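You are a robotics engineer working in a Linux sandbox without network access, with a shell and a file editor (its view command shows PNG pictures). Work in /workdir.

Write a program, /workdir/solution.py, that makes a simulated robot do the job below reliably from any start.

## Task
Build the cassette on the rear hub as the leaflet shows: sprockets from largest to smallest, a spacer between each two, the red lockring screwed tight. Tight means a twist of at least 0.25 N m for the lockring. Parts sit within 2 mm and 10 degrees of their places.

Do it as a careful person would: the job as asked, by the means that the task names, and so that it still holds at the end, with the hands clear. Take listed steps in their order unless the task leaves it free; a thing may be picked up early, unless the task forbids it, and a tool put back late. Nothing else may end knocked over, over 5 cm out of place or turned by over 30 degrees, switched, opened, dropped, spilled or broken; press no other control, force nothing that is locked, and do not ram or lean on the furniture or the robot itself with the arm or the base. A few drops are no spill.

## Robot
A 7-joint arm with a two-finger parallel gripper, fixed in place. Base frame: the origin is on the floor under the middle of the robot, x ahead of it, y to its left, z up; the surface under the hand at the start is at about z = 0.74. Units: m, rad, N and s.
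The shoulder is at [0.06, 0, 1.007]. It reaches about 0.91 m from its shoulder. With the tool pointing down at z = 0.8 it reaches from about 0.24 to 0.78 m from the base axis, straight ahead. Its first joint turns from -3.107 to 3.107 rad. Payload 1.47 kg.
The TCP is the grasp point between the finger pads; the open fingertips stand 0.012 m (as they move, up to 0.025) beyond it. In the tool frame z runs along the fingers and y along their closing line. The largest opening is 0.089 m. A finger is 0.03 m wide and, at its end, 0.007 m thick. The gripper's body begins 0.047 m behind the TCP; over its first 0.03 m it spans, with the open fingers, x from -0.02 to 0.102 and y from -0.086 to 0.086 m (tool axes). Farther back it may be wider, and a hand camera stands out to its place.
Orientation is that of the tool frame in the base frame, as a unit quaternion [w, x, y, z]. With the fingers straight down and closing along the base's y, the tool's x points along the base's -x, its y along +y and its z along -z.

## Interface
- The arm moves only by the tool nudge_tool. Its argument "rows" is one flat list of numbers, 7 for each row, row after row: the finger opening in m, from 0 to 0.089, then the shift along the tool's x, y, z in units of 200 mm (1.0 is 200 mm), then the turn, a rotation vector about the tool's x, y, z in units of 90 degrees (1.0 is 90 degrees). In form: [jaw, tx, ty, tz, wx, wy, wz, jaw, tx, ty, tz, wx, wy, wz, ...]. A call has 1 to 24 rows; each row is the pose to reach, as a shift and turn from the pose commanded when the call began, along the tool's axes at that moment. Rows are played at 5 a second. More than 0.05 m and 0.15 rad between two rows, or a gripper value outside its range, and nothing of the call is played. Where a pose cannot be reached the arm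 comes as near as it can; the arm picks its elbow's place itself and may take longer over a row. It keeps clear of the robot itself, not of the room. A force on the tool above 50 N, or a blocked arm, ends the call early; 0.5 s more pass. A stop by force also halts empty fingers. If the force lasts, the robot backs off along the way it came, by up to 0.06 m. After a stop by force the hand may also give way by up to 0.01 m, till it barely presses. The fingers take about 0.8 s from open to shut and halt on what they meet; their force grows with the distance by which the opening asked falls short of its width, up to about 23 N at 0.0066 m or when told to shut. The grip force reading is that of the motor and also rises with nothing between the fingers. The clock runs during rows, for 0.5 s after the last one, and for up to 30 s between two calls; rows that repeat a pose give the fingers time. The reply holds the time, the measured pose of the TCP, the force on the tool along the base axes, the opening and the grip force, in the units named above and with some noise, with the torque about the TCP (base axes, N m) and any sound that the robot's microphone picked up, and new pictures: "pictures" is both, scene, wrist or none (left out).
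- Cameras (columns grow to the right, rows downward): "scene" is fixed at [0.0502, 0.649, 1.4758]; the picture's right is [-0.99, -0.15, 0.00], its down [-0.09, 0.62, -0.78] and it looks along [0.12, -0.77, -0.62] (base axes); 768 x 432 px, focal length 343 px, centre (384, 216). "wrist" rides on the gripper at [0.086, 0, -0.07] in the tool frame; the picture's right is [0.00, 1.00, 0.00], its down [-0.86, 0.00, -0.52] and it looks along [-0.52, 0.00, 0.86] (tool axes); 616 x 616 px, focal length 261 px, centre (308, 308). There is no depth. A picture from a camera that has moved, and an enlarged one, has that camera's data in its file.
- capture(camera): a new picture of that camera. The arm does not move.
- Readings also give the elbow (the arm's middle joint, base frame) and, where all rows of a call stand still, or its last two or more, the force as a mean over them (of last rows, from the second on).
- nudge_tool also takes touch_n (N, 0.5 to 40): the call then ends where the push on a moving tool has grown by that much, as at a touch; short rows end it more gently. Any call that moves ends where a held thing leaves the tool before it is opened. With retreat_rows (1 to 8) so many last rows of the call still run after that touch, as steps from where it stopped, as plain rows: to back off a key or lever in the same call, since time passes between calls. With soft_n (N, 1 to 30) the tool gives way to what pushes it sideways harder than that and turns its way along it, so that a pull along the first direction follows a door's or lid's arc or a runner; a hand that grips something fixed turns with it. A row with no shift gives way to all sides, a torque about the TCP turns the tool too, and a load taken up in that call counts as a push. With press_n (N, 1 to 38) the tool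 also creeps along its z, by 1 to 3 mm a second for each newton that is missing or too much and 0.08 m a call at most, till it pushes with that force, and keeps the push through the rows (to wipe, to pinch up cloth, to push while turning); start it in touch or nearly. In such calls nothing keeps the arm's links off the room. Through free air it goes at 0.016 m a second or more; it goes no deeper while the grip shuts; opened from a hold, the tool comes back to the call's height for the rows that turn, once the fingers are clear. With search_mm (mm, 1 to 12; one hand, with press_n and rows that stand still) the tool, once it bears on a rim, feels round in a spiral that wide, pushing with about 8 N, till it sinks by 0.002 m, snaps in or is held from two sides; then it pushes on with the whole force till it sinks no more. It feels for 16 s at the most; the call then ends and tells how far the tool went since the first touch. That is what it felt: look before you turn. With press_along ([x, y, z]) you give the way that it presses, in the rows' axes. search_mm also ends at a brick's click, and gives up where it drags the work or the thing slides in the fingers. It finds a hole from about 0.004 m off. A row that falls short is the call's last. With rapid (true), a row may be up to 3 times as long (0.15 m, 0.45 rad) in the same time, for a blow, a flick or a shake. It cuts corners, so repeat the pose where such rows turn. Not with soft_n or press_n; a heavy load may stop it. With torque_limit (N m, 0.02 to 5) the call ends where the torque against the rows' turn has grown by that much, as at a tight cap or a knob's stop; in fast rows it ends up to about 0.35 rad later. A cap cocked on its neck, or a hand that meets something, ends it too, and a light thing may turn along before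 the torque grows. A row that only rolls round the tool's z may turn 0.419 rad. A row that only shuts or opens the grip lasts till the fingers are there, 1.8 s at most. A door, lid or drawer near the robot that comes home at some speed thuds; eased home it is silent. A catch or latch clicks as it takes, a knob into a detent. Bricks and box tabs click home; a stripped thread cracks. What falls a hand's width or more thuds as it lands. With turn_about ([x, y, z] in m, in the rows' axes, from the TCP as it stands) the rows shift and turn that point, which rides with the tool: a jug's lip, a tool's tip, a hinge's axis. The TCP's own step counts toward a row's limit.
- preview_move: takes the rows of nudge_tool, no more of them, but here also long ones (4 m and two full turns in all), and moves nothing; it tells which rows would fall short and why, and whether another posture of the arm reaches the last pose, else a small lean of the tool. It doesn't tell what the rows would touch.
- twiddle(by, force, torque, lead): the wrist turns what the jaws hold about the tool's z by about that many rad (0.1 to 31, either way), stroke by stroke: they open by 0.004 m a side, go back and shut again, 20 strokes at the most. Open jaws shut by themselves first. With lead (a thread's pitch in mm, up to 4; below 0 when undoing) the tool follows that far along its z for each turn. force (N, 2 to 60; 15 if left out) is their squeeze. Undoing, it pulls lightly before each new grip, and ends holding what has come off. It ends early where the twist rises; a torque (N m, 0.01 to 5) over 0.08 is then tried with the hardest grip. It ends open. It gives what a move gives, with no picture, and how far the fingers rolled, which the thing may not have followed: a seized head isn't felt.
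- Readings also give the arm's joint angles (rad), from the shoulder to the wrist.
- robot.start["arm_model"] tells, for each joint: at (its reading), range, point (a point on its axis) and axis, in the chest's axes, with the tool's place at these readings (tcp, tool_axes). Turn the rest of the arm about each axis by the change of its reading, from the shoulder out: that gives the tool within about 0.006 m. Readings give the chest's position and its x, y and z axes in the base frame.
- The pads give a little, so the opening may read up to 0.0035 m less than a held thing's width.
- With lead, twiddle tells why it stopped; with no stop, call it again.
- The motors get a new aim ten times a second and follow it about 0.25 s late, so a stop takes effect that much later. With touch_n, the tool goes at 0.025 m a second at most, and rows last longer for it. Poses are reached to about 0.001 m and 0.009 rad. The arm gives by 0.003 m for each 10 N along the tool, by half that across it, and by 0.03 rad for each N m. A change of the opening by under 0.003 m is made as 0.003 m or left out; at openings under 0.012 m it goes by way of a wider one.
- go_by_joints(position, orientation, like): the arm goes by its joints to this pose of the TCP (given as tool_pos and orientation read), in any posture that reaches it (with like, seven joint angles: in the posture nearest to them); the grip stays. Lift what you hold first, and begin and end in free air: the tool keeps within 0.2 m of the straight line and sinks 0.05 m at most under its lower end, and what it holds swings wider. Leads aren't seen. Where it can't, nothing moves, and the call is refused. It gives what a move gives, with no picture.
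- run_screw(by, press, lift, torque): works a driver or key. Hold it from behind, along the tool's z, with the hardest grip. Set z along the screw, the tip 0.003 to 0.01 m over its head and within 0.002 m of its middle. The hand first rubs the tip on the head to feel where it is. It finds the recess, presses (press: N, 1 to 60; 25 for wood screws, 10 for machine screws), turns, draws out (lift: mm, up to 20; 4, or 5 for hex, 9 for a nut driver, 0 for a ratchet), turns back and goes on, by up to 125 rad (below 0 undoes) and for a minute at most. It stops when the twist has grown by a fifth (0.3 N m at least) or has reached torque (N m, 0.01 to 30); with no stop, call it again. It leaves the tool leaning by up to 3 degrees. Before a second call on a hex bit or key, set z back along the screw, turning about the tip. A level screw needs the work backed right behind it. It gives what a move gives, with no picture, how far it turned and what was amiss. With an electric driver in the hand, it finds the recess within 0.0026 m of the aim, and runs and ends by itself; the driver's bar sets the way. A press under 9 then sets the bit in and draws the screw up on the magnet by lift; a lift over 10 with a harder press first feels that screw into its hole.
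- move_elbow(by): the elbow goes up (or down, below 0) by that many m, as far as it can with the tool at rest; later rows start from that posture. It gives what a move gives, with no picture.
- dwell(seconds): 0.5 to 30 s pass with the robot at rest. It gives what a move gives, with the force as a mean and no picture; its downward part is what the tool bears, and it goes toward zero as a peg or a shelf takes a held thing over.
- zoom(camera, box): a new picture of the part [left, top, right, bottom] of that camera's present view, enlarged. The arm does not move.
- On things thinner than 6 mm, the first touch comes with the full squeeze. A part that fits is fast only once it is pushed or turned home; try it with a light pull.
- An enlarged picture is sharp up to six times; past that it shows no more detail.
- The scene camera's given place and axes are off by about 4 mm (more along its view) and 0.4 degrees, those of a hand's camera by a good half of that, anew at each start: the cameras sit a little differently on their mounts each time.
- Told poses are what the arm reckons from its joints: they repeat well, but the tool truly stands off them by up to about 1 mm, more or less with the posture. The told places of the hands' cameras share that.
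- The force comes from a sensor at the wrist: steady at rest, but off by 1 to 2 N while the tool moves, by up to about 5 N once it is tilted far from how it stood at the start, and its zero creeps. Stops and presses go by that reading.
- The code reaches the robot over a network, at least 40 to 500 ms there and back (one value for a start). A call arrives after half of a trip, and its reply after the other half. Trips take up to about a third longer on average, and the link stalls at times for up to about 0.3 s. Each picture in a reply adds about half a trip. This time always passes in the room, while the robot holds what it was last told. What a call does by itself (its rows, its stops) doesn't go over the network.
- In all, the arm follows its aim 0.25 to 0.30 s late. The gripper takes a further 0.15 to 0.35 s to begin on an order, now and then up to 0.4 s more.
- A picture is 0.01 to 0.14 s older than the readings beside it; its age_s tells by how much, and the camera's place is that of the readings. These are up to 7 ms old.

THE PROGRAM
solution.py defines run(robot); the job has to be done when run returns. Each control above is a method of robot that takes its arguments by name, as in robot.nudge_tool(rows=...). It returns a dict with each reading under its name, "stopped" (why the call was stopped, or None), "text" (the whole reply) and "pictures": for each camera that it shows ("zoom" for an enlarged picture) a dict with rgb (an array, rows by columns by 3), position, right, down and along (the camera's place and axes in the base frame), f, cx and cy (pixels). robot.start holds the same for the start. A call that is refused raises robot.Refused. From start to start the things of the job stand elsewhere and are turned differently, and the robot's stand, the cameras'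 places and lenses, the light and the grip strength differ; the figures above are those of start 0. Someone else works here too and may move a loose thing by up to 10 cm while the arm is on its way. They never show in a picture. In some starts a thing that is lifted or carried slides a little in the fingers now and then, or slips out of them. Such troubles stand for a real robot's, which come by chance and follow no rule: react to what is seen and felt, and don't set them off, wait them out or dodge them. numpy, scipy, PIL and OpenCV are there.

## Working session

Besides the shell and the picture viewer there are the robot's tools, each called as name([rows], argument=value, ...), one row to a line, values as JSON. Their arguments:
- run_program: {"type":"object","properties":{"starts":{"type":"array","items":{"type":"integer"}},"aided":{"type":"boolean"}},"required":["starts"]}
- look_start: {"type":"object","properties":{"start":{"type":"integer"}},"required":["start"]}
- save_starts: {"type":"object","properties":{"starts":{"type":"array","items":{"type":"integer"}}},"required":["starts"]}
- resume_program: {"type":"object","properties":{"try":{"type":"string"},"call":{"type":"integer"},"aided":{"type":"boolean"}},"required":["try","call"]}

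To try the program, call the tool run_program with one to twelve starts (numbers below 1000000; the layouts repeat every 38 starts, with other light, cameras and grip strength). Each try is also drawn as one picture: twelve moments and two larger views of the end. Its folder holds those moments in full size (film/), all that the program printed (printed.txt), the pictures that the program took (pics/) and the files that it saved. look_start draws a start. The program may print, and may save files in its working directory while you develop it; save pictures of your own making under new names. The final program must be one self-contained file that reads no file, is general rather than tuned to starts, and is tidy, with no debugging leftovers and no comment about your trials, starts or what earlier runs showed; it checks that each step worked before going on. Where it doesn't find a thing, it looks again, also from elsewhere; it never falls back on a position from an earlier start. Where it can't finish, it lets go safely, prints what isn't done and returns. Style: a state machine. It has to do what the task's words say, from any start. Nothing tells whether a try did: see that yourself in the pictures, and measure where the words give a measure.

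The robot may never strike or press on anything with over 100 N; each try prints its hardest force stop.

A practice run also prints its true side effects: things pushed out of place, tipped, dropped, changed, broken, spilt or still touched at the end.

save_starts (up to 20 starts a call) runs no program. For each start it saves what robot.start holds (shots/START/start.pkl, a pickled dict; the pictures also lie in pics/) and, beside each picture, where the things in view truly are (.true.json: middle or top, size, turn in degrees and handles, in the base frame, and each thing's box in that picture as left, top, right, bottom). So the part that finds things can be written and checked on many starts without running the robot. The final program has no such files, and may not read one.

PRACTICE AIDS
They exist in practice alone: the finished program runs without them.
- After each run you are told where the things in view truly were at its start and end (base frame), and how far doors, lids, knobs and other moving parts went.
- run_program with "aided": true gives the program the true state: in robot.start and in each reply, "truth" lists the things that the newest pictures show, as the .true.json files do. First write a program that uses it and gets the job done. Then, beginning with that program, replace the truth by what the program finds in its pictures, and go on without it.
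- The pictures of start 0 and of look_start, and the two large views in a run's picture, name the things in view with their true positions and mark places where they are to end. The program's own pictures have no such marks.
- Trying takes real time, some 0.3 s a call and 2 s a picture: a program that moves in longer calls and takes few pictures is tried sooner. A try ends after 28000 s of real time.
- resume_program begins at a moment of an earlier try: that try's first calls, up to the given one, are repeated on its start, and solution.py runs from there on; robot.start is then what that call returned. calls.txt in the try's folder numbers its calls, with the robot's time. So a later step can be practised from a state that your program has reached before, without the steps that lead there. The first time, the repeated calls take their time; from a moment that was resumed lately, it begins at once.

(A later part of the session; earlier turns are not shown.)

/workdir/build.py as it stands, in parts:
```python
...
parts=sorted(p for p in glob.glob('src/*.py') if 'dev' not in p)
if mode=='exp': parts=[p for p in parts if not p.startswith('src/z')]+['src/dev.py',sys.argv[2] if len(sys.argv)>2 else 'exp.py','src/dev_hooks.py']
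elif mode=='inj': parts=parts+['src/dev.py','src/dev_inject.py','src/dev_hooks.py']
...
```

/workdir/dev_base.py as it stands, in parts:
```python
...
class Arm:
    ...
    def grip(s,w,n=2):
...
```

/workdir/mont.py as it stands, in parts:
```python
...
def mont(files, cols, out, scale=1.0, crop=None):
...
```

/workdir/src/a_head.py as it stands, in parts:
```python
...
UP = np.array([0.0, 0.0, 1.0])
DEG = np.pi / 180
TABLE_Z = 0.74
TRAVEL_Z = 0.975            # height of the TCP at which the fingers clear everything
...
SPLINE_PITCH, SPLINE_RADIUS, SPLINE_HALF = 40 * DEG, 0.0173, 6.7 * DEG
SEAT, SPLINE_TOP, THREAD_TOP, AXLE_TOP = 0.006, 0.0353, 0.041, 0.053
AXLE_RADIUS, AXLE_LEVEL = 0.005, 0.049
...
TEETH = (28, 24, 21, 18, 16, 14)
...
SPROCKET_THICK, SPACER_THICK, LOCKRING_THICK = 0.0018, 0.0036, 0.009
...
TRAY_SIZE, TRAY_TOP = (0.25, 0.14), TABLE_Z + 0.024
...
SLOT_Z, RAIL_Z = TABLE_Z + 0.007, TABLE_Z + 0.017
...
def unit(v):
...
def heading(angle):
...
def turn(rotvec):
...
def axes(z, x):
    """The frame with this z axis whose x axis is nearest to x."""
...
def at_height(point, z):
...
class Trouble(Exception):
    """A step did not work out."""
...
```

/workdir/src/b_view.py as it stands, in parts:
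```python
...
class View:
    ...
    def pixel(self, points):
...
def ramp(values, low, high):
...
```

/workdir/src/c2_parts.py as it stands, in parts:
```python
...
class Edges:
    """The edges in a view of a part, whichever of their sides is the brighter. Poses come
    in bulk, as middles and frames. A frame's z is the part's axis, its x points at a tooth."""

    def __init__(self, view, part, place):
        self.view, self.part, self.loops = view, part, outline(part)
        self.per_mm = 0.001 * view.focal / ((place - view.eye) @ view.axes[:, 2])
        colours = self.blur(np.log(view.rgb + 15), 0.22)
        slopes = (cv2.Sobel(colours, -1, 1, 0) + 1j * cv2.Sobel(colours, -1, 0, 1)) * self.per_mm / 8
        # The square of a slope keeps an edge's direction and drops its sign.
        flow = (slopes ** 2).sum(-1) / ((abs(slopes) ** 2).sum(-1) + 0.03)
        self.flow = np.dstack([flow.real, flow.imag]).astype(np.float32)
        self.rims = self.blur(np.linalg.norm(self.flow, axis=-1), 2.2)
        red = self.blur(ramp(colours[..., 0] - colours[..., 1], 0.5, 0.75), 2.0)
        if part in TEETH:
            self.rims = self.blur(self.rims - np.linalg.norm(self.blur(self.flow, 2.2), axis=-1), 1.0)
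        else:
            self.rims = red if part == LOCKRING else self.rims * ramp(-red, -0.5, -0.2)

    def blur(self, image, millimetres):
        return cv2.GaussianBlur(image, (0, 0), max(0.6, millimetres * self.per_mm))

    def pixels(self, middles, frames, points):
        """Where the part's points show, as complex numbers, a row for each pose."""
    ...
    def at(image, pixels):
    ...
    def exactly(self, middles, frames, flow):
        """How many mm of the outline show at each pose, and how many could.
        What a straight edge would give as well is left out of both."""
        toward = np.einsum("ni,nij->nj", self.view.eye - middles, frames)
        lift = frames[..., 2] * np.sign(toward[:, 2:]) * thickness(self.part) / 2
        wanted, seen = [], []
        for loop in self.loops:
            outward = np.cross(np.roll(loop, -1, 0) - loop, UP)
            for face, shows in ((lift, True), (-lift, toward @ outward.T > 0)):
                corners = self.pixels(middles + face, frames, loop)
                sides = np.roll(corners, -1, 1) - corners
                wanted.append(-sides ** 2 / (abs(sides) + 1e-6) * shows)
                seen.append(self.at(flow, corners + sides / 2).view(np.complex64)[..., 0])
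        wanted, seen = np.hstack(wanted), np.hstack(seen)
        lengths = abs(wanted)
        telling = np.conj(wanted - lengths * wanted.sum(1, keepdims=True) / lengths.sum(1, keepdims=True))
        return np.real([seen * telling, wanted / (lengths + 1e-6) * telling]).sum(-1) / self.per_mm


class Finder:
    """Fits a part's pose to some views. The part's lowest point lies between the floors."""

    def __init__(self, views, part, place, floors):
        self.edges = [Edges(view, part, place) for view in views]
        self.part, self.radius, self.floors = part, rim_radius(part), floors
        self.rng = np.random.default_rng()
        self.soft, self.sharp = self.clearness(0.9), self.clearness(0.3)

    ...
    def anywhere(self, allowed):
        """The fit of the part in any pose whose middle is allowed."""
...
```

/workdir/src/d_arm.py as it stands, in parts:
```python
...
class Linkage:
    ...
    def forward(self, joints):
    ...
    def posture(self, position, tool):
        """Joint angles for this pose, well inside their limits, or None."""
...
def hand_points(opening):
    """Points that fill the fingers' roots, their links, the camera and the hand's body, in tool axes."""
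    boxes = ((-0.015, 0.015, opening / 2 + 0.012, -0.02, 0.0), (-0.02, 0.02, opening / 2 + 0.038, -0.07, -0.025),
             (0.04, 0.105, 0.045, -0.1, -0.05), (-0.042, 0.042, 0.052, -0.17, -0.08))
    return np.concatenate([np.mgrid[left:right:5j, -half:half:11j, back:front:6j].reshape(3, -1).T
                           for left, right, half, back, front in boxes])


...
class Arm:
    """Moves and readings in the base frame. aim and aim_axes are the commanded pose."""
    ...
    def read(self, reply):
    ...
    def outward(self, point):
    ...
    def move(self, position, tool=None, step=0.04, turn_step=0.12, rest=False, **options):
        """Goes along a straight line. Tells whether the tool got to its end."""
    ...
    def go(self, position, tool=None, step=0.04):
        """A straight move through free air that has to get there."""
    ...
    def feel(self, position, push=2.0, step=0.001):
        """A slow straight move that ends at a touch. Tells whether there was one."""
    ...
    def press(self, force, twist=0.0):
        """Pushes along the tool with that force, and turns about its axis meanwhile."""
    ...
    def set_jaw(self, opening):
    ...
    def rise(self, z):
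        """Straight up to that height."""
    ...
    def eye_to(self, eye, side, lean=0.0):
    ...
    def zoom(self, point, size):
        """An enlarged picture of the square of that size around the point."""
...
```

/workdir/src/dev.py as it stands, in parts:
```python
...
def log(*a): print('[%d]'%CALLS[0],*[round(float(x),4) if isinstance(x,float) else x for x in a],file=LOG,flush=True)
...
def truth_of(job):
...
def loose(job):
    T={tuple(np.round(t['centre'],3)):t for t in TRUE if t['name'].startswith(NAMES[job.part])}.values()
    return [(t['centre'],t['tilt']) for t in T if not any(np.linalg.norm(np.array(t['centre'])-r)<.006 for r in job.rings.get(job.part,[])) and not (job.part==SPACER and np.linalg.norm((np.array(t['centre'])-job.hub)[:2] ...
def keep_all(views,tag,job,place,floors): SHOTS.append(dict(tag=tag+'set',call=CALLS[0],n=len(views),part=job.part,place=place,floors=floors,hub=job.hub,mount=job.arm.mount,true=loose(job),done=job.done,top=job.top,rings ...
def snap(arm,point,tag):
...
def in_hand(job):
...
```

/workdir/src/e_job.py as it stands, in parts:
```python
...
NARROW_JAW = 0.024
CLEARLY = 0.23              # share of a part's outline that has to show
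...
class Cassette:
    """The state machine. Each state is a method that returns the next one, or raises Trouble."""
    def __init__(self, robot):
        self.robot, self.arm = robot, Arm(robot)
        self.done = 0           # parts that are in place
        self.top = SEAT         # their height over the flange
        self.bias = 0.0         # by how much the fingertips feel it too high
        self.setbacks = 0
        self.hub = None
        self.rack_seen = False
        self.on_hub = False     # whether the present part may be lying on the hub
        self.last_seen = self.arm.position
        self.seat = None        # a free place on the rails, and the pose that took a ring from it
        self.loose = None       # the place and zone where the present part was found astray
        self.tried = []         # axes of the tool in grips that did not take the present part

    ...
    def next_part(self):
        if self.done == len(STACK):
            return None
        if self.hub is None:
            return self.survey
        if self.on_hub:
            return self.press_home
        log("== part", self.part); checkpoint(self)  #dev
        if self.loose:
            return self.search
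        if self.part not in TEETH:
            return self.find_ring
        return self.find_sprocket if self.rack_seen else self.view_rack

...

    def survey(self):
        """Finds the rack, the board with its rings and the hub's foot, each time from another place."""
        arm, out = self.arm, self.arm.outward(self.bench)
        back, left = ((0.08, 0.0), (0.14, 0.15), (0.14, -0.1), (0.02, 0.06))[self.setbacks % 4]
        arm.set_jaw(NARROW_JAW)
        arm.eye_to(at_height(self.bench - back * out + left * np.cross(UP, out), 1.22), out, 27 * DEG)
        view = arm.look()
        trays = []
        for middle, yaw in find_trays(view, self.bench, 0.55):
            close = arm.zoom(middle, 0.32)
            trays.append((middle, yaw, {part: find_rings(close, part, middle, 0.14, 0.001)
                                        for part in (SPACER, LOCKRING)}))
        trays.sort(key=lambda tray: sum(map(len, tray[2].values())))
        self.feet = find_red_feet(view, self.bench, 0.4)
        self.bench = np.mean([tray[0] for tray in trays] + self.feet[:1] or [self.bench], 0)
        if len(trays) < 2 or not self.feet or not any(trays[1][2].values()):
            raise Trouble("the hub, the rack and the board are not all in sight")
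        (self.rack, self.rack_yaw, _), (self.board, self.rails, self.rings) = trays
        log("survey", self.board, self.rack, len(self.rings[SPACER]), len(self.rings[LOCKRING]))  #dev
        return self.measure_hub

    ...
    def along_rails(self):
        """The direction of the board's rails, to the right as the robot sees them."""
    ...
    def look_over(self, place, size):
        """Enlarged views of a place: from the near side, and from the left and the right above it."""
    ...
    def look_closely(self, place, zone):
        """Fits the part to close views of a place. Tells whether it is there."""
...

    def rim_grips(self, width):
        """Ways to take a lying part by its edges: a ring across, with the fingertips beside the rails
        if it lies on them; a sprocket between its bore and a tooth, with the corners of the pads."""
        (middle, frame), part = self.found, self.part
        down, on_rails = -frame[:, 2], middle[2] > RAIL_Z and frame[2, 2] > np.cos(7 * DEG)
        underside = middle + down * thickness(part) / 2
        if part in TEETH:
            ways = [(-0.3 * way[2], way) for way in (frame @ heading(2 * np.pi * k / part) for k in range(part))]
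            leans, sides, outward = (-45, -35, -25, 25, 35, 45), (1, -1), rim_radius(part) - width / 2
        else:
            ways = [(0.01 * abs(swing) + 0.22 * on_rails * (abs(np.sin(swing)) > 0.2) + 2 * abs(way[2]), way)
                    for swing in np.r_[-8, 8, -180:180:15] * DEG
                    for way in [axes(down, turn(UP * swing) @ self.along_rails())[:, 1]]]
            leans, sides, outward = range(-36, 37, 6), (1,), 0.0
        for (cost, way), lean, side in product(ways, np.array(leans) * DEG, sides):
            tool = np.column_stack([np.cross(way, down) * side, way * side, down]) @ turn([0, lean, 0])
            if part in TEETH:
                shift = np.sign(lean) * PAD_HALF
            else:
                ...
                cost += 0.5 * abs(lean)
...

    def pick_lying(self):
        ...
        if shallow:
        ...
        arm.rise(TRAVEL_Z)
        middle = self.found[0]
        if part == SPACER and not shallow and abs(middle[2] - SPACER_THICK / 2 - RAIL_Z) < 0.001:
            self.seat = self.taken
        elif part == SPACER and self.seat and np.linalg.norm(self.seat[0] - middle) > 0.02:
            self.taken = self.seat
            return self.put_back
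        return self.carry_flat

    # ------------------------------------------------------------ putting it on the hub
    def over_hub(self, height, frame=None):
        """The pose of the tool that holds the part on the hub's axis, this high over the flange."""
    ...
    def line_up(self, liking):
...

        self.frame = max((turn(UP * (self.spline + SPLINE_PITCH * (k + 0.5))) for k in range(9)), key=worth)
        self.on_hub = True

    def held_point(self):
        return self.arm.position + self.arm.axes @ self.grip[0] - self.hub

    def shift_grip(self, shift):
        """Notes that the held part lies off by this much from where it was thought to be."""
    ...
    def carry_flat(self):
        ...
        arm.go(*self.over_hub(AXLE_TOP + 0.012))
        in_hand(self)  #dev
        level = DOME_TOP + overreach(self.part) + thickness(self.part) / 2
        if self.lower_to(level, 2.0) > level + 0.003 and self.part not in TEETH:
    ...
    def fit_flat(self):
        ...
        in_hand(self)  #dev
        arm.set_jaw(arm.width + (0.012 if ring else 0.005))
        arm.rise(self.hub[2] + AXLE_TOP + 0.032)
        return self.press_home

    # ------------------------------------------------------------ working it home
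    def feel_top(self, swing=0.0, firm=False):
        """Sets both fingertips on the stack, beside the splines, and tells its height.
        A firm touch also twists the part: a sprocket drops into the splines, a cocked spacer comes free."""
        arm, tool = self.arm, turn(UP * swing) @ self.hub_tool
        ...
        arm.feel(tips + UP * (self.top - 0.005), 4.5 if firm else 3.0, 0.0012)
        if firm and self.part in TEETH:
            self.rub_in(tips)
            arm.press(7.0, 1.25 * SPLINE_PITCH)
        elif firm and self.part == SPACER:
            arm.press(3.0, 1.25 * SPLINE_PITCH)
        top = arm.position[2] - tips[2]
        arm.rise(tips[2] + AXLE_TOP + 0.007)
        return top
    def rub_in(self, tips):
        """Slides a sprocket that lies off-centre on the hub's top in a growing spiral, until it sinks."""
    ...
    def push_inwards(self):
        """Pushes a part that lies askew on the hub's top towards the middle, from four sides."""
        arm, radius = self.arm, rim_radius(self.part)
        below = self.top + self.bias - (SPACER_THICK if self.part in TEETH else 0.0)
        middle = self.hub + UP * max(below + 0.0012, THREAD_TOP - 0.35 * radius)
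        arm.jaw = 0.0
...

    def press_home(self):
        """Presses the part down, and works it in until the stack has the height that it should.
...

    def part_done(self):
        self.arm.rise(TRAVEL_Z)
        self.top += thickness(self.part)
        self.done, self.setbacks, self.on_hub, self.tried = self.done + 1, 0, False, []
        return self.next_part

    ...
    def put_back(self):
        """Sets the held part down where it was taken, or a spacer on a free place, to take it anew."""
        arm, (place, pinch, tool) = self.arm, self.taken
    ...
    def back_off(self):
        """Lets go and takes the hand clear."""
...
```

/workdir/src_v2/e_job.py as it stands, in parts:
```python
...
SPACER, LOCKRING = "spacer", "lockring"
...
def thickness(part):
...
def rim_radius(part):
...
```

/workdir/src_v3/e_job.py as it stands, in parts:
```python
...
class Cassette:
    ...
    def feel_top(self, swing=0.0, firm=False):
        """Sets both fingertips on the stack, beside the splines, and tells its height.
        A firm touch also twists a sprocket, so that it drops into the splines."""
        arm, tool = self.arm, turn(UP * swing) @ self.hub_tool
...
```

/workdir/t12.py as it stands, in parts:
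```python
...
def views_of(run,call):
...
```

View /workdir/v/m.png

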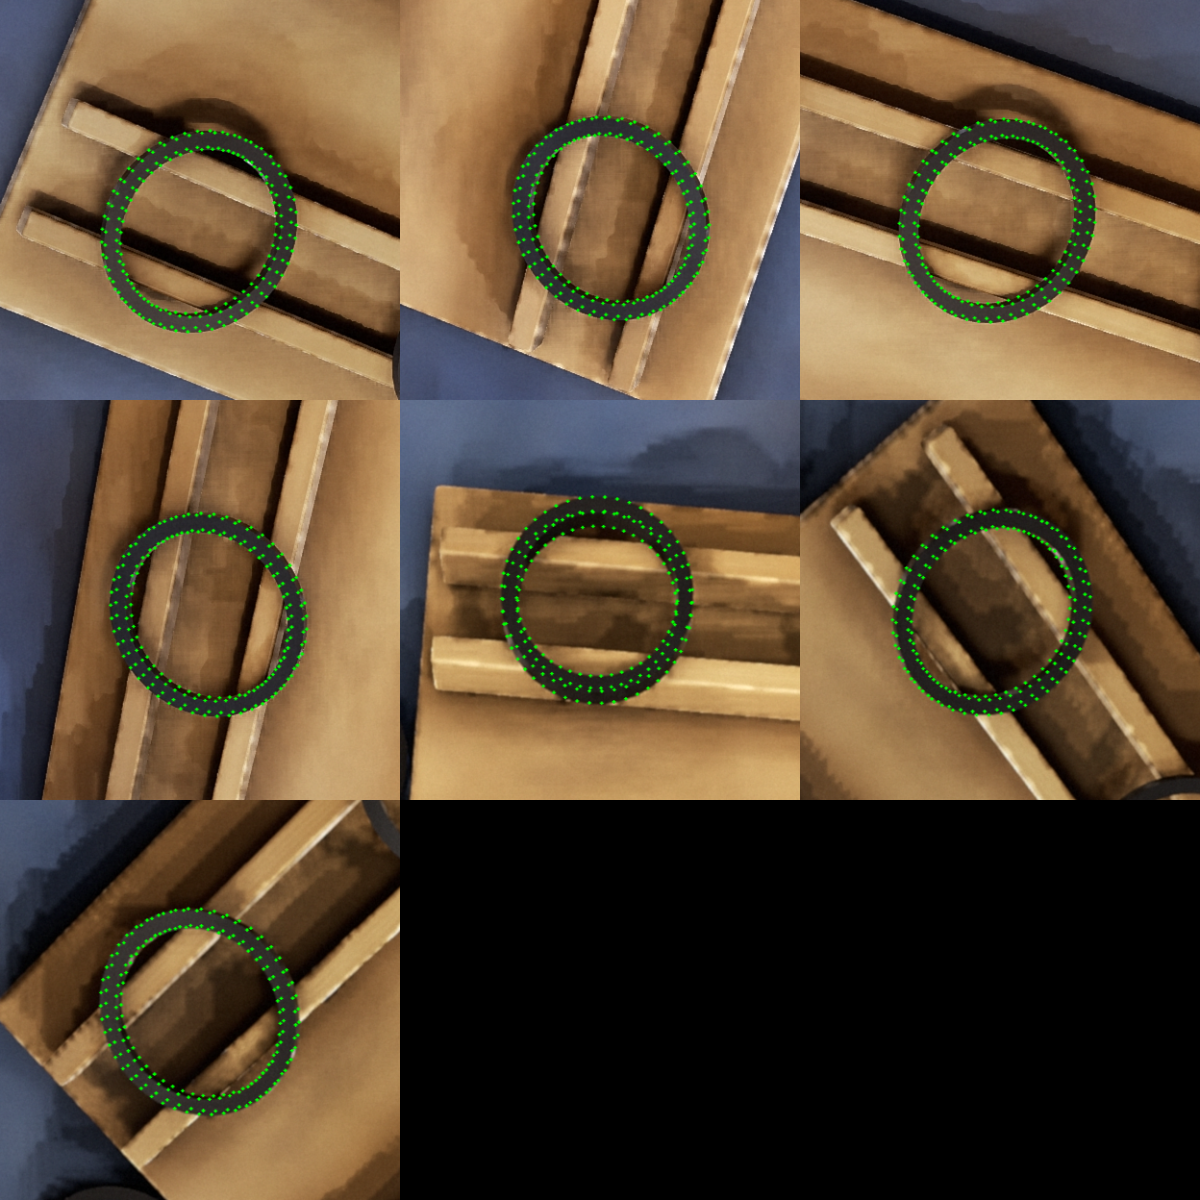

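```bash
cd /workdir && cp -r src src_v4 && sed -n 166,176p runs/050_start126/trace.txt | cut -c1-220; python3 - <<'E'
def sub(p,*pairs):
    s=open(p).read()
    for a,b in pairs:
        assert s.count(a)==1,(a,s.count(a)); s=s.replace(a,b)
    open(p,'w').write(s)
sub('src/d_arm.py',
('''    boxes = ((-0.015, 0.015, opening / 2 + 0.012, -0.02, 0.0), (-0.02, 0.02, opening / 2 + 0.038, -0.07, -0.025),
             (0.04, 0.105, 0.045, -0.1, -0.05), (-0.042, 0.042, 0.052, -0.17, -0.08))
    return np.concatenate([np.mgrid[left:right:5j, -half:half:11j, back:front:6j].reshape(3, -1).T
                           for left, right, half, back, front in boxes])
''','''    gap = opening / 2
    boxes = ((-0.015, 0.015, gap, gap + 0.012, -0.02, 0.0), (-0.02, 0.02, 0.0, gap + 0.038, -0.07, -0.025),
             (0.04, 0.105, 0.0, 0.045, -0.1, -0.05), (-0.042, 0.042, 0.0, 0.052, -0.17, -0.08))
    half = np.concatenate([np.mgrid[left:right:5j, inner:outer:6j, back:front:6j].reshape(3, -1).T
                           for left, right, inner, outer, back, front in boxes])
    return np.r_[half, half * [1, -1, 1]]
'''))
sub('src/e_job.py',
('''        self.seat = None        #''','''        self.taken = None       # the place that the present part was taken from, and the pose that took it
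        self.seat = None        #'''),
('''        if self.on_hub:
            return self.press_home
''','''        if self.on_hub:
            return self.press_home if self.part in TEETH else self.check_ring
'''),
('''        if self.loose:
            return self.search
        if self.part not in TEETH:
            return self.find_ring
''','''        if self.loose:
            return self.search
        if self.part not in TEETH:
            return self.search if self.taken else self.find_ring
'''),
# grips
('''        down, on_rails = -frame[:, 2], middle[2] > RAIL_Z and frame[2, 2] > np.cos(7 * DEG)
        underside = middle + down * thickness(part) / 2
        if part in TEETH:
            ways = [(-0.3 * way[2], way) for way in (frame @ heading(2 * np.pi * k / part) for k in range(part))]
''','''        on_rails = self.on_rails()
        if part in TEETH:
            ways = [(-0.3 * way[2], way, -frame[:, 2])
                    for way in (frame @ heading(2 * np.pi * k / part) for k in range(part))]
'''),
('''            ways = [(0.01 * abs(swing) + 0.22 * on_rails * (abs(np.sin(swing)) > 0.2) + 2 * abs(way[2]), way)
                    for swing in np.r_[-8, 8, -180:180:15] * DEG
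                    for way in [axes(down, turn(UP * swing) @ self.along_rails())[:, 1]]]
''','''            ways = [(0.01 * abs(swing) + 0.22 * on_rails * (abs(np.sin(swing)) > 0.2) + 2 * abs(way[2]),
                     way, axes(way, -UP)[:, 0]) for swing in np.r_[-8, 8, -180:180:15] * DEG
                    for way in [axes(frame[:, 2], turn(UP * (swing - np.pi / 2)) @ self.along_rails())[:, 0]]]
'''),
('''        for (cost, way), lean, side in product(ways, np.array(leans) * DEG, sides):
''','''        for (cost, way, down), lean, side in product(ways, np.array(leans) * DEG, sides):
            underside = middle + down * thickness(part) / 2
'''),
('''    def rim_grips(self, width):''','''    def on_rails(self):
        """Whether the ring that was found lies level on the board's rails."""
        middle, frame = self.found
        return abs(middle[2] - thickness(self.part) / 2 - RAIL_Z) < 0.001 and frame[2, 2] > np.cos(DEG)

    def rim_grips(self, width):'''),
('''        middle = self.found[0]
        if part == SPACER and not shallow and abs(middle[2] - SPACER_THICK / 2 - RAIL_Z) < 0.001:
            self.seat = self.taken
        elif part == SPACER and self.seat and np.linalg.norm(self.seat[0] - middle) > 0.02:
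            self.taken = self.seat
            return self.put_back
        return self.carry_flat
''','''        middle, frame = self.found
        poor = part == SPACER and shallow or part not in TEETH and frame[2, 2] < np.cos(4 * DEG)
        if part == SPACER and self.on_rails() and not poor:
            self.seat = self.taken
        elif poor and self.seat and np.linalg.norm(self.seat[0] - middle) > 0.02:
            self.taken, self.setbacks = self.seat, self.setbacks + 1
            return self.put_back
        return self.carry_flat
'''),
('''        self.on_hub = True

    def held_point''','''        self.on_hub = self.part in TEETH

    def held_point'''),
('''        arm.set_jaw(arm.width + (0.012 if ring else 0.005))
        arm.rise(self.hub[2] + AXLE_TOP + 0.032)
        return self.press_home
''','''        self.on_hub = True
        arm.set_jaw(arm.width + (0.012 if ring else 0.005))
        arm.rise(self.hub[2] + AXLE_TOP + 0.032)
        return self.next_part
'''),
('''        A firm touch also twists the part: a sprocket drops into the splines, a cocked spacer comes free."""''',
'''        A firm touch also twists a sprocket, so that it drops into the splines."""'''),
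('''        if firm and self.part in TEETH:
            self.rub_in(tips)
            arm.press(7.0, 1.25 * SPLINE_PITCH)
        elif firm and self.part == SPACER:
            arm.press(3.0, 1.25 * SPLINE_PITCH)
        top = arm.position[2] - tips[2]
''','''        if firm:
            self.rub_in(tips)
            arm.press(7.0, 1.25 * SPLINE_PITCH)
        top = arm.position[2] - tips[2]
        if arm.width > arm.jaw + 0.0015:
            log("!wedged", arm.width)  #dev
            arm.set_jaw(arm.width + 0.01)
'''),
('''        """Pushes a part that lies askew''','''        """Pushes a sprocket that lies askew'''),
('''        below = self.top + self.bias - (SPACER_THICK if self.part in TEETH else 0.0)
''','''        below = self.top + self.bias - SPACER_THICK
'''),
('''        self.on_hub = False
        if arm.move(pinch + UP * 0.03, tool, 0.005, touch_n=3.0):
            arm.feel(pinch, 3.0 if self.part in TEETH else 6.0, 0.002)
        self.rings.get(self.part, []).append(place)
''','''        face = tool @ self.grip[1][:, 2]
        way = UP if self.part in TEETH else unit(UP + face * np.sign(face[2]))
        if arm.move(pinch + way * 0.035, tool, 0.005, touch_n=3.0):
            arm.feel(pinch, 3.0 if self.part in TEETH else 6.0, 0.002)
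        self.rings.get(self.part, []).append(place)
        self.on_hub, self.taken = False, None
'''),
('''        """Sets the held part down where it was taken, or a spacer on a free place, to take it anew."""''',
'''        """Sets the held part down where it was taken, or a ring on a free place, to take it anew.
        A ring that is held askew comes in on a slant, so that it tips flat."""'''),
('''        self.done, self.setbacks, self.on_hub, self.tried = self.done + 1, 0, False, []
''','''        self.done, self.setbacks, self.tried = self.done + 1, 0, []
        self.on_hub, self.taken, self.loose = False, None, None
'''),
)
s=open('src/e_job.py').read()
a=s.index('    def press_home(self):'); b=s.index('    def part_done(self):')
s=s[:a]+'''    def home_range(self):
        """The least and the greatest height of the stack that show the present part to be in place."""
        home = self.top + thickness(self.part)
        if self.part == LOCKRING:
            return home - 0.0018, THREAD_TOP + LOCKRING_THICK - 0.001
        return home - 0.0018, home + (0.001 if self.done else 0.0016)

    def press_home(self):
        """Presses a sprocket down, and works it in until the stack has the height that it should."""
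        (low, high), tops = self.home_range(), [self.top + SPROCKET_THICK]
        for count in range(9):
            tops.append(self.feel_top(count % 3 * 60 * DEG, firm=tops[-1] > high))
            log("pressed", tops[-1] - tops[0], tops[-1])  #dev
            if low < tops[-1] < high:
                self.bias += 0.0 if self.done else tops[-1] - tops[0]
                return self.part_done
            snap(self.arm, self.hub + UP * 0.03, "not home")  #dev
            if sum(top < low for top in tops) > 1:
                self.on_hub = False
                self.arm.rise(TRAVEL_Z)
                return self.search
            if tops[-1] > THREAD_TOP + SPROCKET_THICK - 0.001 and count % 2:
                self.push_inwards()
        self.setbacks += 2
        raise Trouble("it does not go home")

    def check_ring(self):
        """Feels whether a ring is down; the touches also free one that is a little cocked.
        After any mishap it has to be felt all round, since it might lie beside the splines."""
        (low, high), good = self.home_range(), 0
        for count in range(6):
            top = self.feel_top(count % 3 * 60 * DEG)
            log("pressed", top - self.top - thickness(self.part), top)  #dev
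            good = good + 1 if low < top < high else 0
            if good >= (3 if self.setbacks or count else 1):
                return self.screw_lockring if self.part == LOCKRING else self.part_done
            if top < low or not good and count > 1:
                break
        snap(self.arm, self.hub + UP * 0.03, "not home")  #dev
        self.on_hub = False
        raise Trouble("it is not in its place")

'''+s[b:]
open('src/e_job.py','w').write(s)
E
```

```text
166 nudge_tool {'touch_n': 3.0} (22, [38.0, -0.1, -0.2, 25.9, 0.0, 0.0, 0.0]) -> 382.9 [0.6109, -0.1495, 0.9084] F [1.0, 0.3, 0.7] T [-0.01, -0.02, -0.03] w 0.0389 J  stopped in row 5: the force on the tool changed by as
167 nudge_tool {} (4, [38.0, 0.0, -0.1, -27.8, 0.0, 0.0, 0.0]) -> 384.4 [0.6101, -0.1495, 0.9367] F [-0.38, 0.06, 0.56] T [0.02, -0.05, -0.01] w 0.0379 J   
168 zoom {'camera': 'wrist'}  -> None None F None T None w None J   
169 nudge_tool {} (11, [38.0, -0.1, -0.3, 0.0, -0.1, -0.1, -60.0]) -> 387.6 [0.61, -0.1492, 0.9363] F [-0.18, 0.07, 0.16] T [-0.02, -0.04, 0.0] w 0.0379 J   
170 nudge_tool {'touch_n': 4.5} (22, [38.0, 0.0, 0.0, 26.2, 0.0, 0.0, 0.0]) -> 392.8 [0.6106, -0.1498, 0.9116] F [-0.2, -0.3, 2.2] T [-0.06, -0.09, 0.01] w 0.0379 J   
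171 nudge_tool {'touch_n': 4.5} (22, [38.0, 0.0, 0.0, 26.2, 0.0, 0.0, 0.0]) -> 394.5 [0.6101, -0.1506, 0.9075] F [1.0, -2.3, 1.1] T [-0.01, -0.1, 0.0] w 0.0389 J  stopped in row 5: the force on the tool changed by as muc
172 nudge_tool {'press_n': 3.0} (22, [38.0, 0.0, 0.0, 0.0, 0.0, 0.0, 50.0]) -> 399.6 [0.6106, -0.1499, 0.9048] F [0.0, -0.4, 3.0] T [0.01, 0.0, 0.13] w 0.0413 J   thud
173 nudge_tool {'press_n': 3.0} (6, [38.0, 0.0, 0.0, 0.0, 0.0, 0.0, 0.0]) -> 401.5 [0.6106, -0.1499, 0.9048] F [0.11, -0.27, 2.85] T [0.07, -0.02, 0.02] w 0.0413 J   
174 nudge_tool {} (4, [38.0, -0.0, 0.0, -31.4, 0.0, 0.0, 0.0]) -> 403.0 [0.6101, -0.1489, 0.9354] F [-0.75, 0.05, 0.35] T [-0.01, -0.06, -0.01] w 0.0413 J   
175 zoom {'camera': 'wrist'}  -> None None F None T None w None J   
176 nudge_tool {} (19, [38.0, 0.6, 0.4, -0.8, 0.2, 0.3, -110.2]) -> 407.9 [0.6102, -0.15, 0.9358] F [-0.34, 0.13, -0.09] T [-0.03, -0.09, -0.01] w 0.0413 J   
```

```bash
cd /workdir && grep -n 'def check_ring\|def on_rails\|def home_range' src/e_job.py && sed -n 158,232p src/e_job.py
```

```text
334:    def on_rails(self):
561:    def home_range(self):
587:    def check_ring(self):

    def along_rails(self):
        """The direction of the board's rails, to the right as the robot sees them."""
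        way = heading(self.rails)
        return way if np.cross(UP, way) @ self.arm.outward(self.board) > 0 else -way

    def look_over(self, place, size):
        """Enlarged views of a place: from the near side, and from the left and the right above it."""
        arm, out, views = self.arm, self.arm.outward(place), []
        left = np.cross(UP, out)
        back = min(0.24, (place - arm.linkage.shoulder) @ out - 0.3)
        for shift, z, side, lean in ((-back * out, EYE_Z, out, 30),
                                     (0.1 * left - 0.03 * out, EYE_Z + 0.04, out + left, 6),
                                     (-0.1 * left - 0.03 * out, EYE_Z + 0.04, out - left, 6)):
            with suppress(OutOfReach):
                arm.eye_to(at_height(place + shift, z), side, lean * DEG)
                views.append(arm.zoom(place, size))
        return views

    def glimpses(self):
        """Places, with their zones, where the part seems to be: round the trays and the hub, then nearer by."""
        if self.loose:
            yield self.loose
        places = sorted((at_height(place, TRAY_TOP) for place in (self.rack, self.hub, self.board)),
                        key=lambda place: np.linalg.norm(place - self.last_seen))
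        for place in places + [place - 0.2 * self.arm.outward(place) for place in places]:
            views = self.look_over(place, 0.42)
            zones = [((TABLE_Z - 0.001, TRAY_TOP + 0.002), 1.0)]
            if self.part not in TEETH and np.linalg.norm((place - self.hub)[:2]) < 0.01:
                zones.insert(0, ((self.hub[2] + SEAT, self.hub[2] + self.top + 0.001), rim_radius(TEETH[0])))
            for zone in zones if views else []:
                middle, _, clearness = self.fit(views, place, zone)
                log("!glimpse", self.part, middle, clearness); keep_all(views, "wide", self, place, zone)  #dev
                if clearness > CLEARLY / 2:
                    yield middle, zone

    def search(self):
        """Looks for a part that is not where it was."""
        self.arm.set_jaw(NARROW_JAW)
        truth_of(self)  #dev
        for place, zone in self.glimpses():
            if self.look_closely(place, zone):
                self.loose = self.found[0], zone
                steep = np.arccos(abs(self.found[1][2, 2])) > (35 if self.setbacks % 2 else 55) * DEG
                return self.pick_standing if steep and self.part in TEETH else self.pick_lying
        self.loose, self.on_hub = None, True
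        raise Trouble("it is not in sight")

    def fit(self, views, place, zone):
        """The part's best pose in a zone: between two floors, and so near to the hub's axis."""
        def allowed(middles):
            apart = np.linalg.norm((middles - self.hub)[:, :2], axis=1)
            return (apart > 0.025) & (apart < zone[1])

        return Finder(views, self.part, place, zone[0]).anywhere(allowed)

    def look_closely(self, place, zone):
        """Fits the part to close views of a place. Tells whether it is there."""
        views = self.look_over(place, 2 * rim_radius(self.part) + 0.06)
        if len(views) < 2:
            return False
        middle, frame, clearness = self.fit(views, place, zone)
        log("!close", self.part, middle, np.arccos(abs(frame[2, 2])) / DEG, clearness); keep_all(views, "close", self, place, zone)  #dev
        frame = frame * [1, np.sign(frame[2, 2]), np.sign(frame[2, 2])]
        underside = middle[2] - thickness(self.part) / 2
        on_rails = self.part not in TEETH and frame[2, 2] > np.cos(7 * DEG) and abs(underside - RAIL_Z) < 0.0045
        if on_rails or underside < TABLE_Z + 0.0017:
            middle = at_height(middle, (RAIL_Z if on_rails else TABLE_Z) + thickness(self.part) / 2)
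            frame = axes(UP, frame[:, 0])
        self.found = middle, frame
        return clearness > (CLEARLY if self.part in TEETH else 1.45 * CLEARLY)

    # ------------------------------------------------------------ taking a part

    def room(self, poses, opening):
```

```bash
cd /workdir && cat > ed.py <<'E'
def sub(p,*pairs):
    s=open(p).read()
    for a,b in pairs:
        assert s.count(a)==1,(a,s.count(a)); s=s.replace(a,b)
    open(p,'w').write(s)
def between(p,a,b,new):
    s=open(p).read(); i=s.index(a); j=s.index(b,i); open(p,'w').write(s[:i]+new+s[j:])
E
python3 - <<'E'
from ed import *
sub('src/c2_parts.py',
('''    in bulk, as middles and frames. A frame's z is the part's axis, its x points at a tooth."""

    def __init__(self, view, part, place):''','''    in bulk, as middles and frames. A frame's z is the part's axis, its x points at a tooth.
    What shows in front of or behind the body that the hidden points span is left out."""

    def __init__(self, view, part, place, hidden):'''),
('''        flow = (slopes ** 2).sum(-1) / ((abs(slopes) ** 2).sum(-1) + 0.03)
        self.flow = np.dstack([flow.real, flow.imag]).astype(np.float32)
        self.rims = self.blur(np.linalg.norm(self.flow, axis=-1), 2.2)
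        red = self.blur(ramp(colours[..., 0] - colours[..., 1], 0.5, 0.75), 2.0)
        if part in TEETH:
            self.rims = self.blur(self.rims - np.linalg.norm(self.blur(self.flow, 2.2), axis=-1), 1.0)
        else:
            self.rims = red if part == LOCKRING else self.rims * ramp(-red, -0.5, -0.2)
''','''        flow = (slopes ** 2).sum(-1) / ((abs(slopes) ** 2).sum(-1) + 0.03)
        self.masked = np.zeros(flow.shape, np.float32)
        if len(hidden):
            cv2.fillConvexPoly(self.masked, cv2.convexHull(np.int32(view.pixel(hidden))), 1.0)
        self.flow = np.float32(np.dstack([flow.real, flow.imag]) * (1 - self.masked[..., None]))
        self.rims = self.blur(np.linalg.norm(self.flow, axis=-1), 2.2)
        red = ramp(colours[..., 0] - colours[..., 1], 0.5, 0.75)
        self.colour = self.blur(red if part == LOCKRING else 1 - red, 0.5)
        if part in TEETH:
            self.rims = self.blur(self.rims - np.linalg.norm(self.blur(self.flow, 2.2), axis=-1), 1.0)
        else:
            self.rims = self.blur(red, 2.0) if part == LOCKRING else self.rims * ramp(self.blur(1 - red, 2.0), 0.5, 0.8)
'''),
('''        wanted, seen = [], []
''','''        wanted, places = [], []
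'''),
('''                seen.append(self.at(flow, corners + sides / 2).view(np.complex64)[..., 0])
        wanted, seen = np.hstack(wanted), np.hstack(seen)
        lengths = abs(wanted)
        telling = np.conj(wanted - lengths * wanted.sum(1, keepdims=True) / lengths.sum(1, keepdims=True))
        return np.real([seen * telling, wanted / (lengths + 1e-6) * telling]).sum(-1) / self.per_mm
''','''                places.append(corners + sides / 2)
        places = np.hstack(places)
        wanted = np.hstack(wanted) * (1 - self.at(self.masked, places))
        seen, lengths = self.at(flow, places).view(np.complex64)[..., 0], abs(wanted)
        if self.part not in TEETH:
            wall = self.pixels(middles, frames, 0.92 * self.loops[0][::4])
            seen = seen * ramp(self.at(self.colour, wall).mean(1, keepdims=True), 0.3, 0.6)
        telling = np.conj(wanted - lengths * wanted.sum(1, keepdims=True) / (lengths.sum(1, keepdims=True) + 1e-6))
        return np.real([seen * telling, wanted / (lengths + 1e-6) * telling]).sum(-1) / self.per_mm
'''),
('''    def __init__(self, views, part, place, floors):
        self.edges = [Edges(view, part, place) for view in views]''','''    def __init__(self, views, part, place, floors, hidden=()):
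        self.edges = [Edges(view, part, place, hidden) for view in views]'''))
sub('src/e_job.py',
('''    def survey(self):
        """Finds the rack, the board with its rings and the hub's foot, each time from another place."""
        arm, out = self.arm, self.arm.outward(self.bench)
        back, left = ((0.08, 0.0), (0.14, 0.15), (0.14, -0.1), (0.02, 0.06))[self.setbacks % 4]
        arm.set_jaw(NARROW_JAW)
        arm.eye_to(at_height(self.bench - back * out + left * np.cross(UP, out), 1.22), out, 27 * DEG)
''','''    def oversee(self, lookout):
        """Takes the camera to one of four places high over the bench."""
        out = self.arm.outward(self.bench)
        back, left = ((0.08, 0.0), (0.14, 0.15), (0.14, -0.1), (0.02, 0.06))[lookout % 4]
        self.arm.eye_to(at_height(self.bench - back * out + left * np.cross(UP, out), 1.22), out, 27 * DEG)

    def survey(self):
        """Finds the rack, the board with its rings and the hub's foot, each time from another place."""
        arm = self.arm
        arm.set_jaw(NARROW_JAW)
        self.oversee(self.setbacks)
'''))
between('src/e_job.py','    def glimpses(self):','    def look_closely(self','''    def lookouts(self):
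        """Views to search in, each with its place, its zone and the clearness that is worth a closer look:
        the stack, the table round the hub and the trays, and then all of the table from high up.
        A zone gives the range of the part's lowest point in height, and of its middle from the hub's axis."""
        arm, table = self.arm, ((TABLE_Z - 0.001, TRAY_TOP + 0.002), (0.025, 1.0))
        if self.part not in TEETH:
            place = self.hub + UP * SPLINE_TOP / 2
            stack = (self.hub[2] + SEAT, self.hub[2] + AXLE_LEVEL), (0.0, rim_radius(TEETH[0]))
            yield self.look_over(place, 0.17), place, stack, CLEARLY
        places = (at_height(place, TRAY_TOP) for place in (self.rack, self.hub, self.board))
        for place in sorted(places, key=lambda place: np.linalg.norm(place - self.last_seen)):
            yield self.look_over(place, 0.42), place, table, CLEARLY / 2
        frame, rounds = axes(UP, arm.outward(self.bench)), []
        tiles = [self.bench + frame @ [out, left, 0.0] for out, left in product((-0.2, 0.12), (0.0, 0.33, -0.33))]
        for lookout in range(3):
            self.oversee(lookout)
            rounds.append([arm.zoom(tile, 0.42) for tile in tiles])
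        for views, tile in zip(zip(*rounds), tiles):
            yield views, tile, table, CLEARLY

    def glimpses(self):
        """Places, with their zones, where the part seems to be."""
        if self.loose:
            yield self.loose
        for views, place, zone, enough in self.lookouts():
            if views:
                middle, _, clearness = self.fit(views, place, zone)
                log("!glimpse", self.part, middle, clearness); keep_all(views, "wide", self, place, zone)  #dev
                if clearness > enough:
                    yield middle, zone

    def search(self):
        """Looks for a part that is not where it was."""
        self.arm.set_jaw(NARROW_JAW)
        truth_of(self)  #dev
        for place, zone in self.glimpses():
            if self.look_closely(place, zone):
                middle, frame = self.found
                tilt, self.loose = np.arccos(frame[2, 2].clip(0, 1)), (middle, zone)
                if self.part in TEETH:
                    return self.pick_standing if tilt > (35 if self.setbacks % 2 else 55) * DEG else self.pick_lying
                top = middle[2] + thickness(self.part) / 2 - self.hub[2]
                self.on_hub = (np.linalg.norm((middle - self.hub)[:2]) < 0.003 and tilt < 7 * DEG
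                               and top < self.home_range()[1] + 0.001)
                return self.check_ring if self.on_hub else self.pick_lying
        self.loose, self.on_hub = None, True
        raise Trouble("it is not in sight")

    def fit(self, views, place, zone):
        """The part's best pose in a zone, away from the rings that are known to lie on the board."""
        known = np.reshape(sum(self.rings.values(), []), (-1, 3))

        def allowed(middles):
            apart = np.linalg.norm((middles - self.hub)[:, :2], axis=1)
            free = (np.linalg.norm(middles[:, None] - known, axis=-1) > 0.012).all(1)
            return (apart == apart.clip(*zone[1])) & (free | (self.part in TEETH))

        sections = ((self.top, SPLINE_RADIUS), (THREAD_TOP, SPLINE_RADIUS), (AXLE_TOP, AXLE_RADIUS))
        body = [self.hub + UP * height + (radius + 0.0008) * heading(angle)
                for height, radius in sections for angle in np.arange(0, 360, 15) * DEG]
        return Finder(views, self.part, place, zone[0], np.array(body)).anywhere(allowed)

''')
E
sed -n '/def settle/,/def find_rings/p' src/c2_parts.py | head -5; python3 build.py dev
```

```text
    def settle(self, *poses):
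        """The middle, frame and clearness of the best pose near any of these."""
        poses = self.spin(self.soft, *poses, np.arange(6) / 6)
        poses = self.best(self.soft, *self.climb(self.soft, *poses, 0.0025, 5, 40), 8, 0.001)
        poses = self.best(self.soft, *self.climb(self.soft, *poses, 0.002, 7, 100), 3, 0.001)
dev 1555 lines
```

```bash
cd /workdir && cat > src/dev_inject.py <<'E'

# injected drops
RNG=np.random.default_rng(); PLAN={}; RATE=(0.0,0.85); RANGE=((.05,2.15),(0.6,4.0))
def _drop(arm):
    arm.set_jaw(min(arm.width+.012,.089)); arm.set_jaw(0.0); log('!DROP',PLAN['u'],arm.position); PLAN['u']=None
    raise Trouble('it slipped out of the fingers (test)')
_hold=Cassette.hold
def hold(self,*a):
    _hold(self,*a); first=PLAN.get('done')!=self.done; PLAN['done']=self.done; ring=self.part not in TEETH
    PLAN['u']=RNG.uniform(*RANGE[ring]) if first and RNG.random()<RATE[ring] else None
Cassette.hold=hold
_rise=Arm.rise
def rise(self,z):
    u=PLAN.get('u')
    if self.holding and u is not None and u<=1: _rise(self,self.aim[2]+u*(z-self.aim[2])); _drop(self)
    _rise(self,z)
Arm.rise=rise
_travel=Arm.travel
def travel(self,p,t):
    u=PLAN.get('u')
    if self.holding and u is not None and u<3.4:
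        j=self.linkage.posture(p,t)
        if u<2 and j is not None: p,t=self.linkage.forward(self.joints+(u-1)*(j-self.joints))[:2]
        _travel(self,p,t)
        if u>2: self.go(p+RNG.uniform(0,.012)*heading(RNG.uniform(0,7))-UP*RNG.uniform(.01,.04))
        _drop(self)
    _travel(self,p,t)
Arm.travel=travel
_centre=Cassette.centre_on_axle
def centre_on_axle(self,*a):
    if self.part not in TEETH and PLAN.get('u') is not None:
        r=_centre(self,*a); d=RNG.uniform(.001,.003); self.shift_grip(d*heading(RNG.uniform(0,7))); self.arm.go(*self.over_hub(a[0])); log('!OFFSET',d)
        PLAN['u']=None; PLAN['skip']=True; return r
    if PLAN.pop('skip',None) and self.part not in TEETH and self.arm.holding and PLAN.get('same')==self.taken[1][0]: return True
    return _centre(self,*a)
def centre2(self,*a):
    r=centre_on_axle(self,*a); PLAN['same']=self.taken[1][0]; return r
Cassette.centre_on_axle=centre2
_after=Cassette.after
def after(self,trouble):
    nxt=_after(self,trouble)
    if (self.setbacks>=9 or 'not in sight' in str(trouble) and self.setbacks>=3) and not self.arm.holding:
        truth_of(self); log('!GIVEUP',self.part); self.back_off(); return None
    return nxt
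Cassette.after=after
E
python3 - <<'E'
from ed import *
sub('src/dev.py',('''and not (job.part==SPACER and np.linalg.norm((np.array(t['centre'])-job.hub)[:2])<.003)]''','''and not (job.part==SPACER and np.linalg.norm((np.array(t['centre'])-job.hub)[:2])<.003 and t['centre'][2]<job.hub[2]+job.top)]'''))
sub('src/e_job.py',('''        in_hand(self)  #dev
        self.on_hub = True''','''        self.on_hub = True'''),('''        in_hand(self)  #dev
        level''','''        level'''))
E
python3 build.py inj; python3 t12.py 050_start126:99 050_start126:123 038_start76:92 050_start125:157 050_start147:383; timeout 500 python3 t7.py 2>&1 | grep -c . 
```

```text
inj 1598 lines
050_start126:99 [ 0.5168 -0.2836  0.757 ] 10.96961973643371 0.5817717161540227
050_start126:123 [ 0.5809 -0.3741  0.7588] 7.474597060883085 0.6280990898023862
038_start76:92 [ 0.6482 -0.3473  0.7591] 0.41092330079795597 0.6773239352357304
050_start125:157 [ 0.6226 -0.0841  0.7577] 19.29535608021144 0.39791194977255945
050_start147:383 [ 0.5893 -0.4702  0.7619] 0.7265906857372565 0.6768495149046699
16
```

```bash
cd /workdir && python3 t12.py 050_start125:157 051_start118:343 && python3 - <<'E'
from t12 import *
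ims=[]
for run,c in (('050_start125',157),('051_start118',343)):
    x,V=views_of(run,c)
    for v in V:
        C=cv2.GaussianBlur(np.log(v.rgb+15),(0,0),1); d=C[...,0]-C[...,1]; e=C[...,1]-C[...,2]
        ims.append(cv2.resize(np.dstack([ramp(d-e,0,.6),ramp(d,.5,.75),ramp(d,.5,.75)])[100:-100,100:-100]*255,(400,400)).astype(np.uint8))
a=cv2.imread('v/m.png'); mont(ims,3,'v/m2.png'); b=cv2.imread('v/m2.png'); cv2.imwrite('v/m.png',cv2.resize(np.vstack([a,b]),None,fx=.7,fy=.7,interpolation=cv2.INTER_AREA))
E
```

```text
050_start125:157 [ 0.6225 -0.0855  0.7587] 20.579950739879525 0.3783370232505514
051_start118:343 [ 0.6272 -0.4292  0.7613] 44.400699781958075 0.3308314565923932
```

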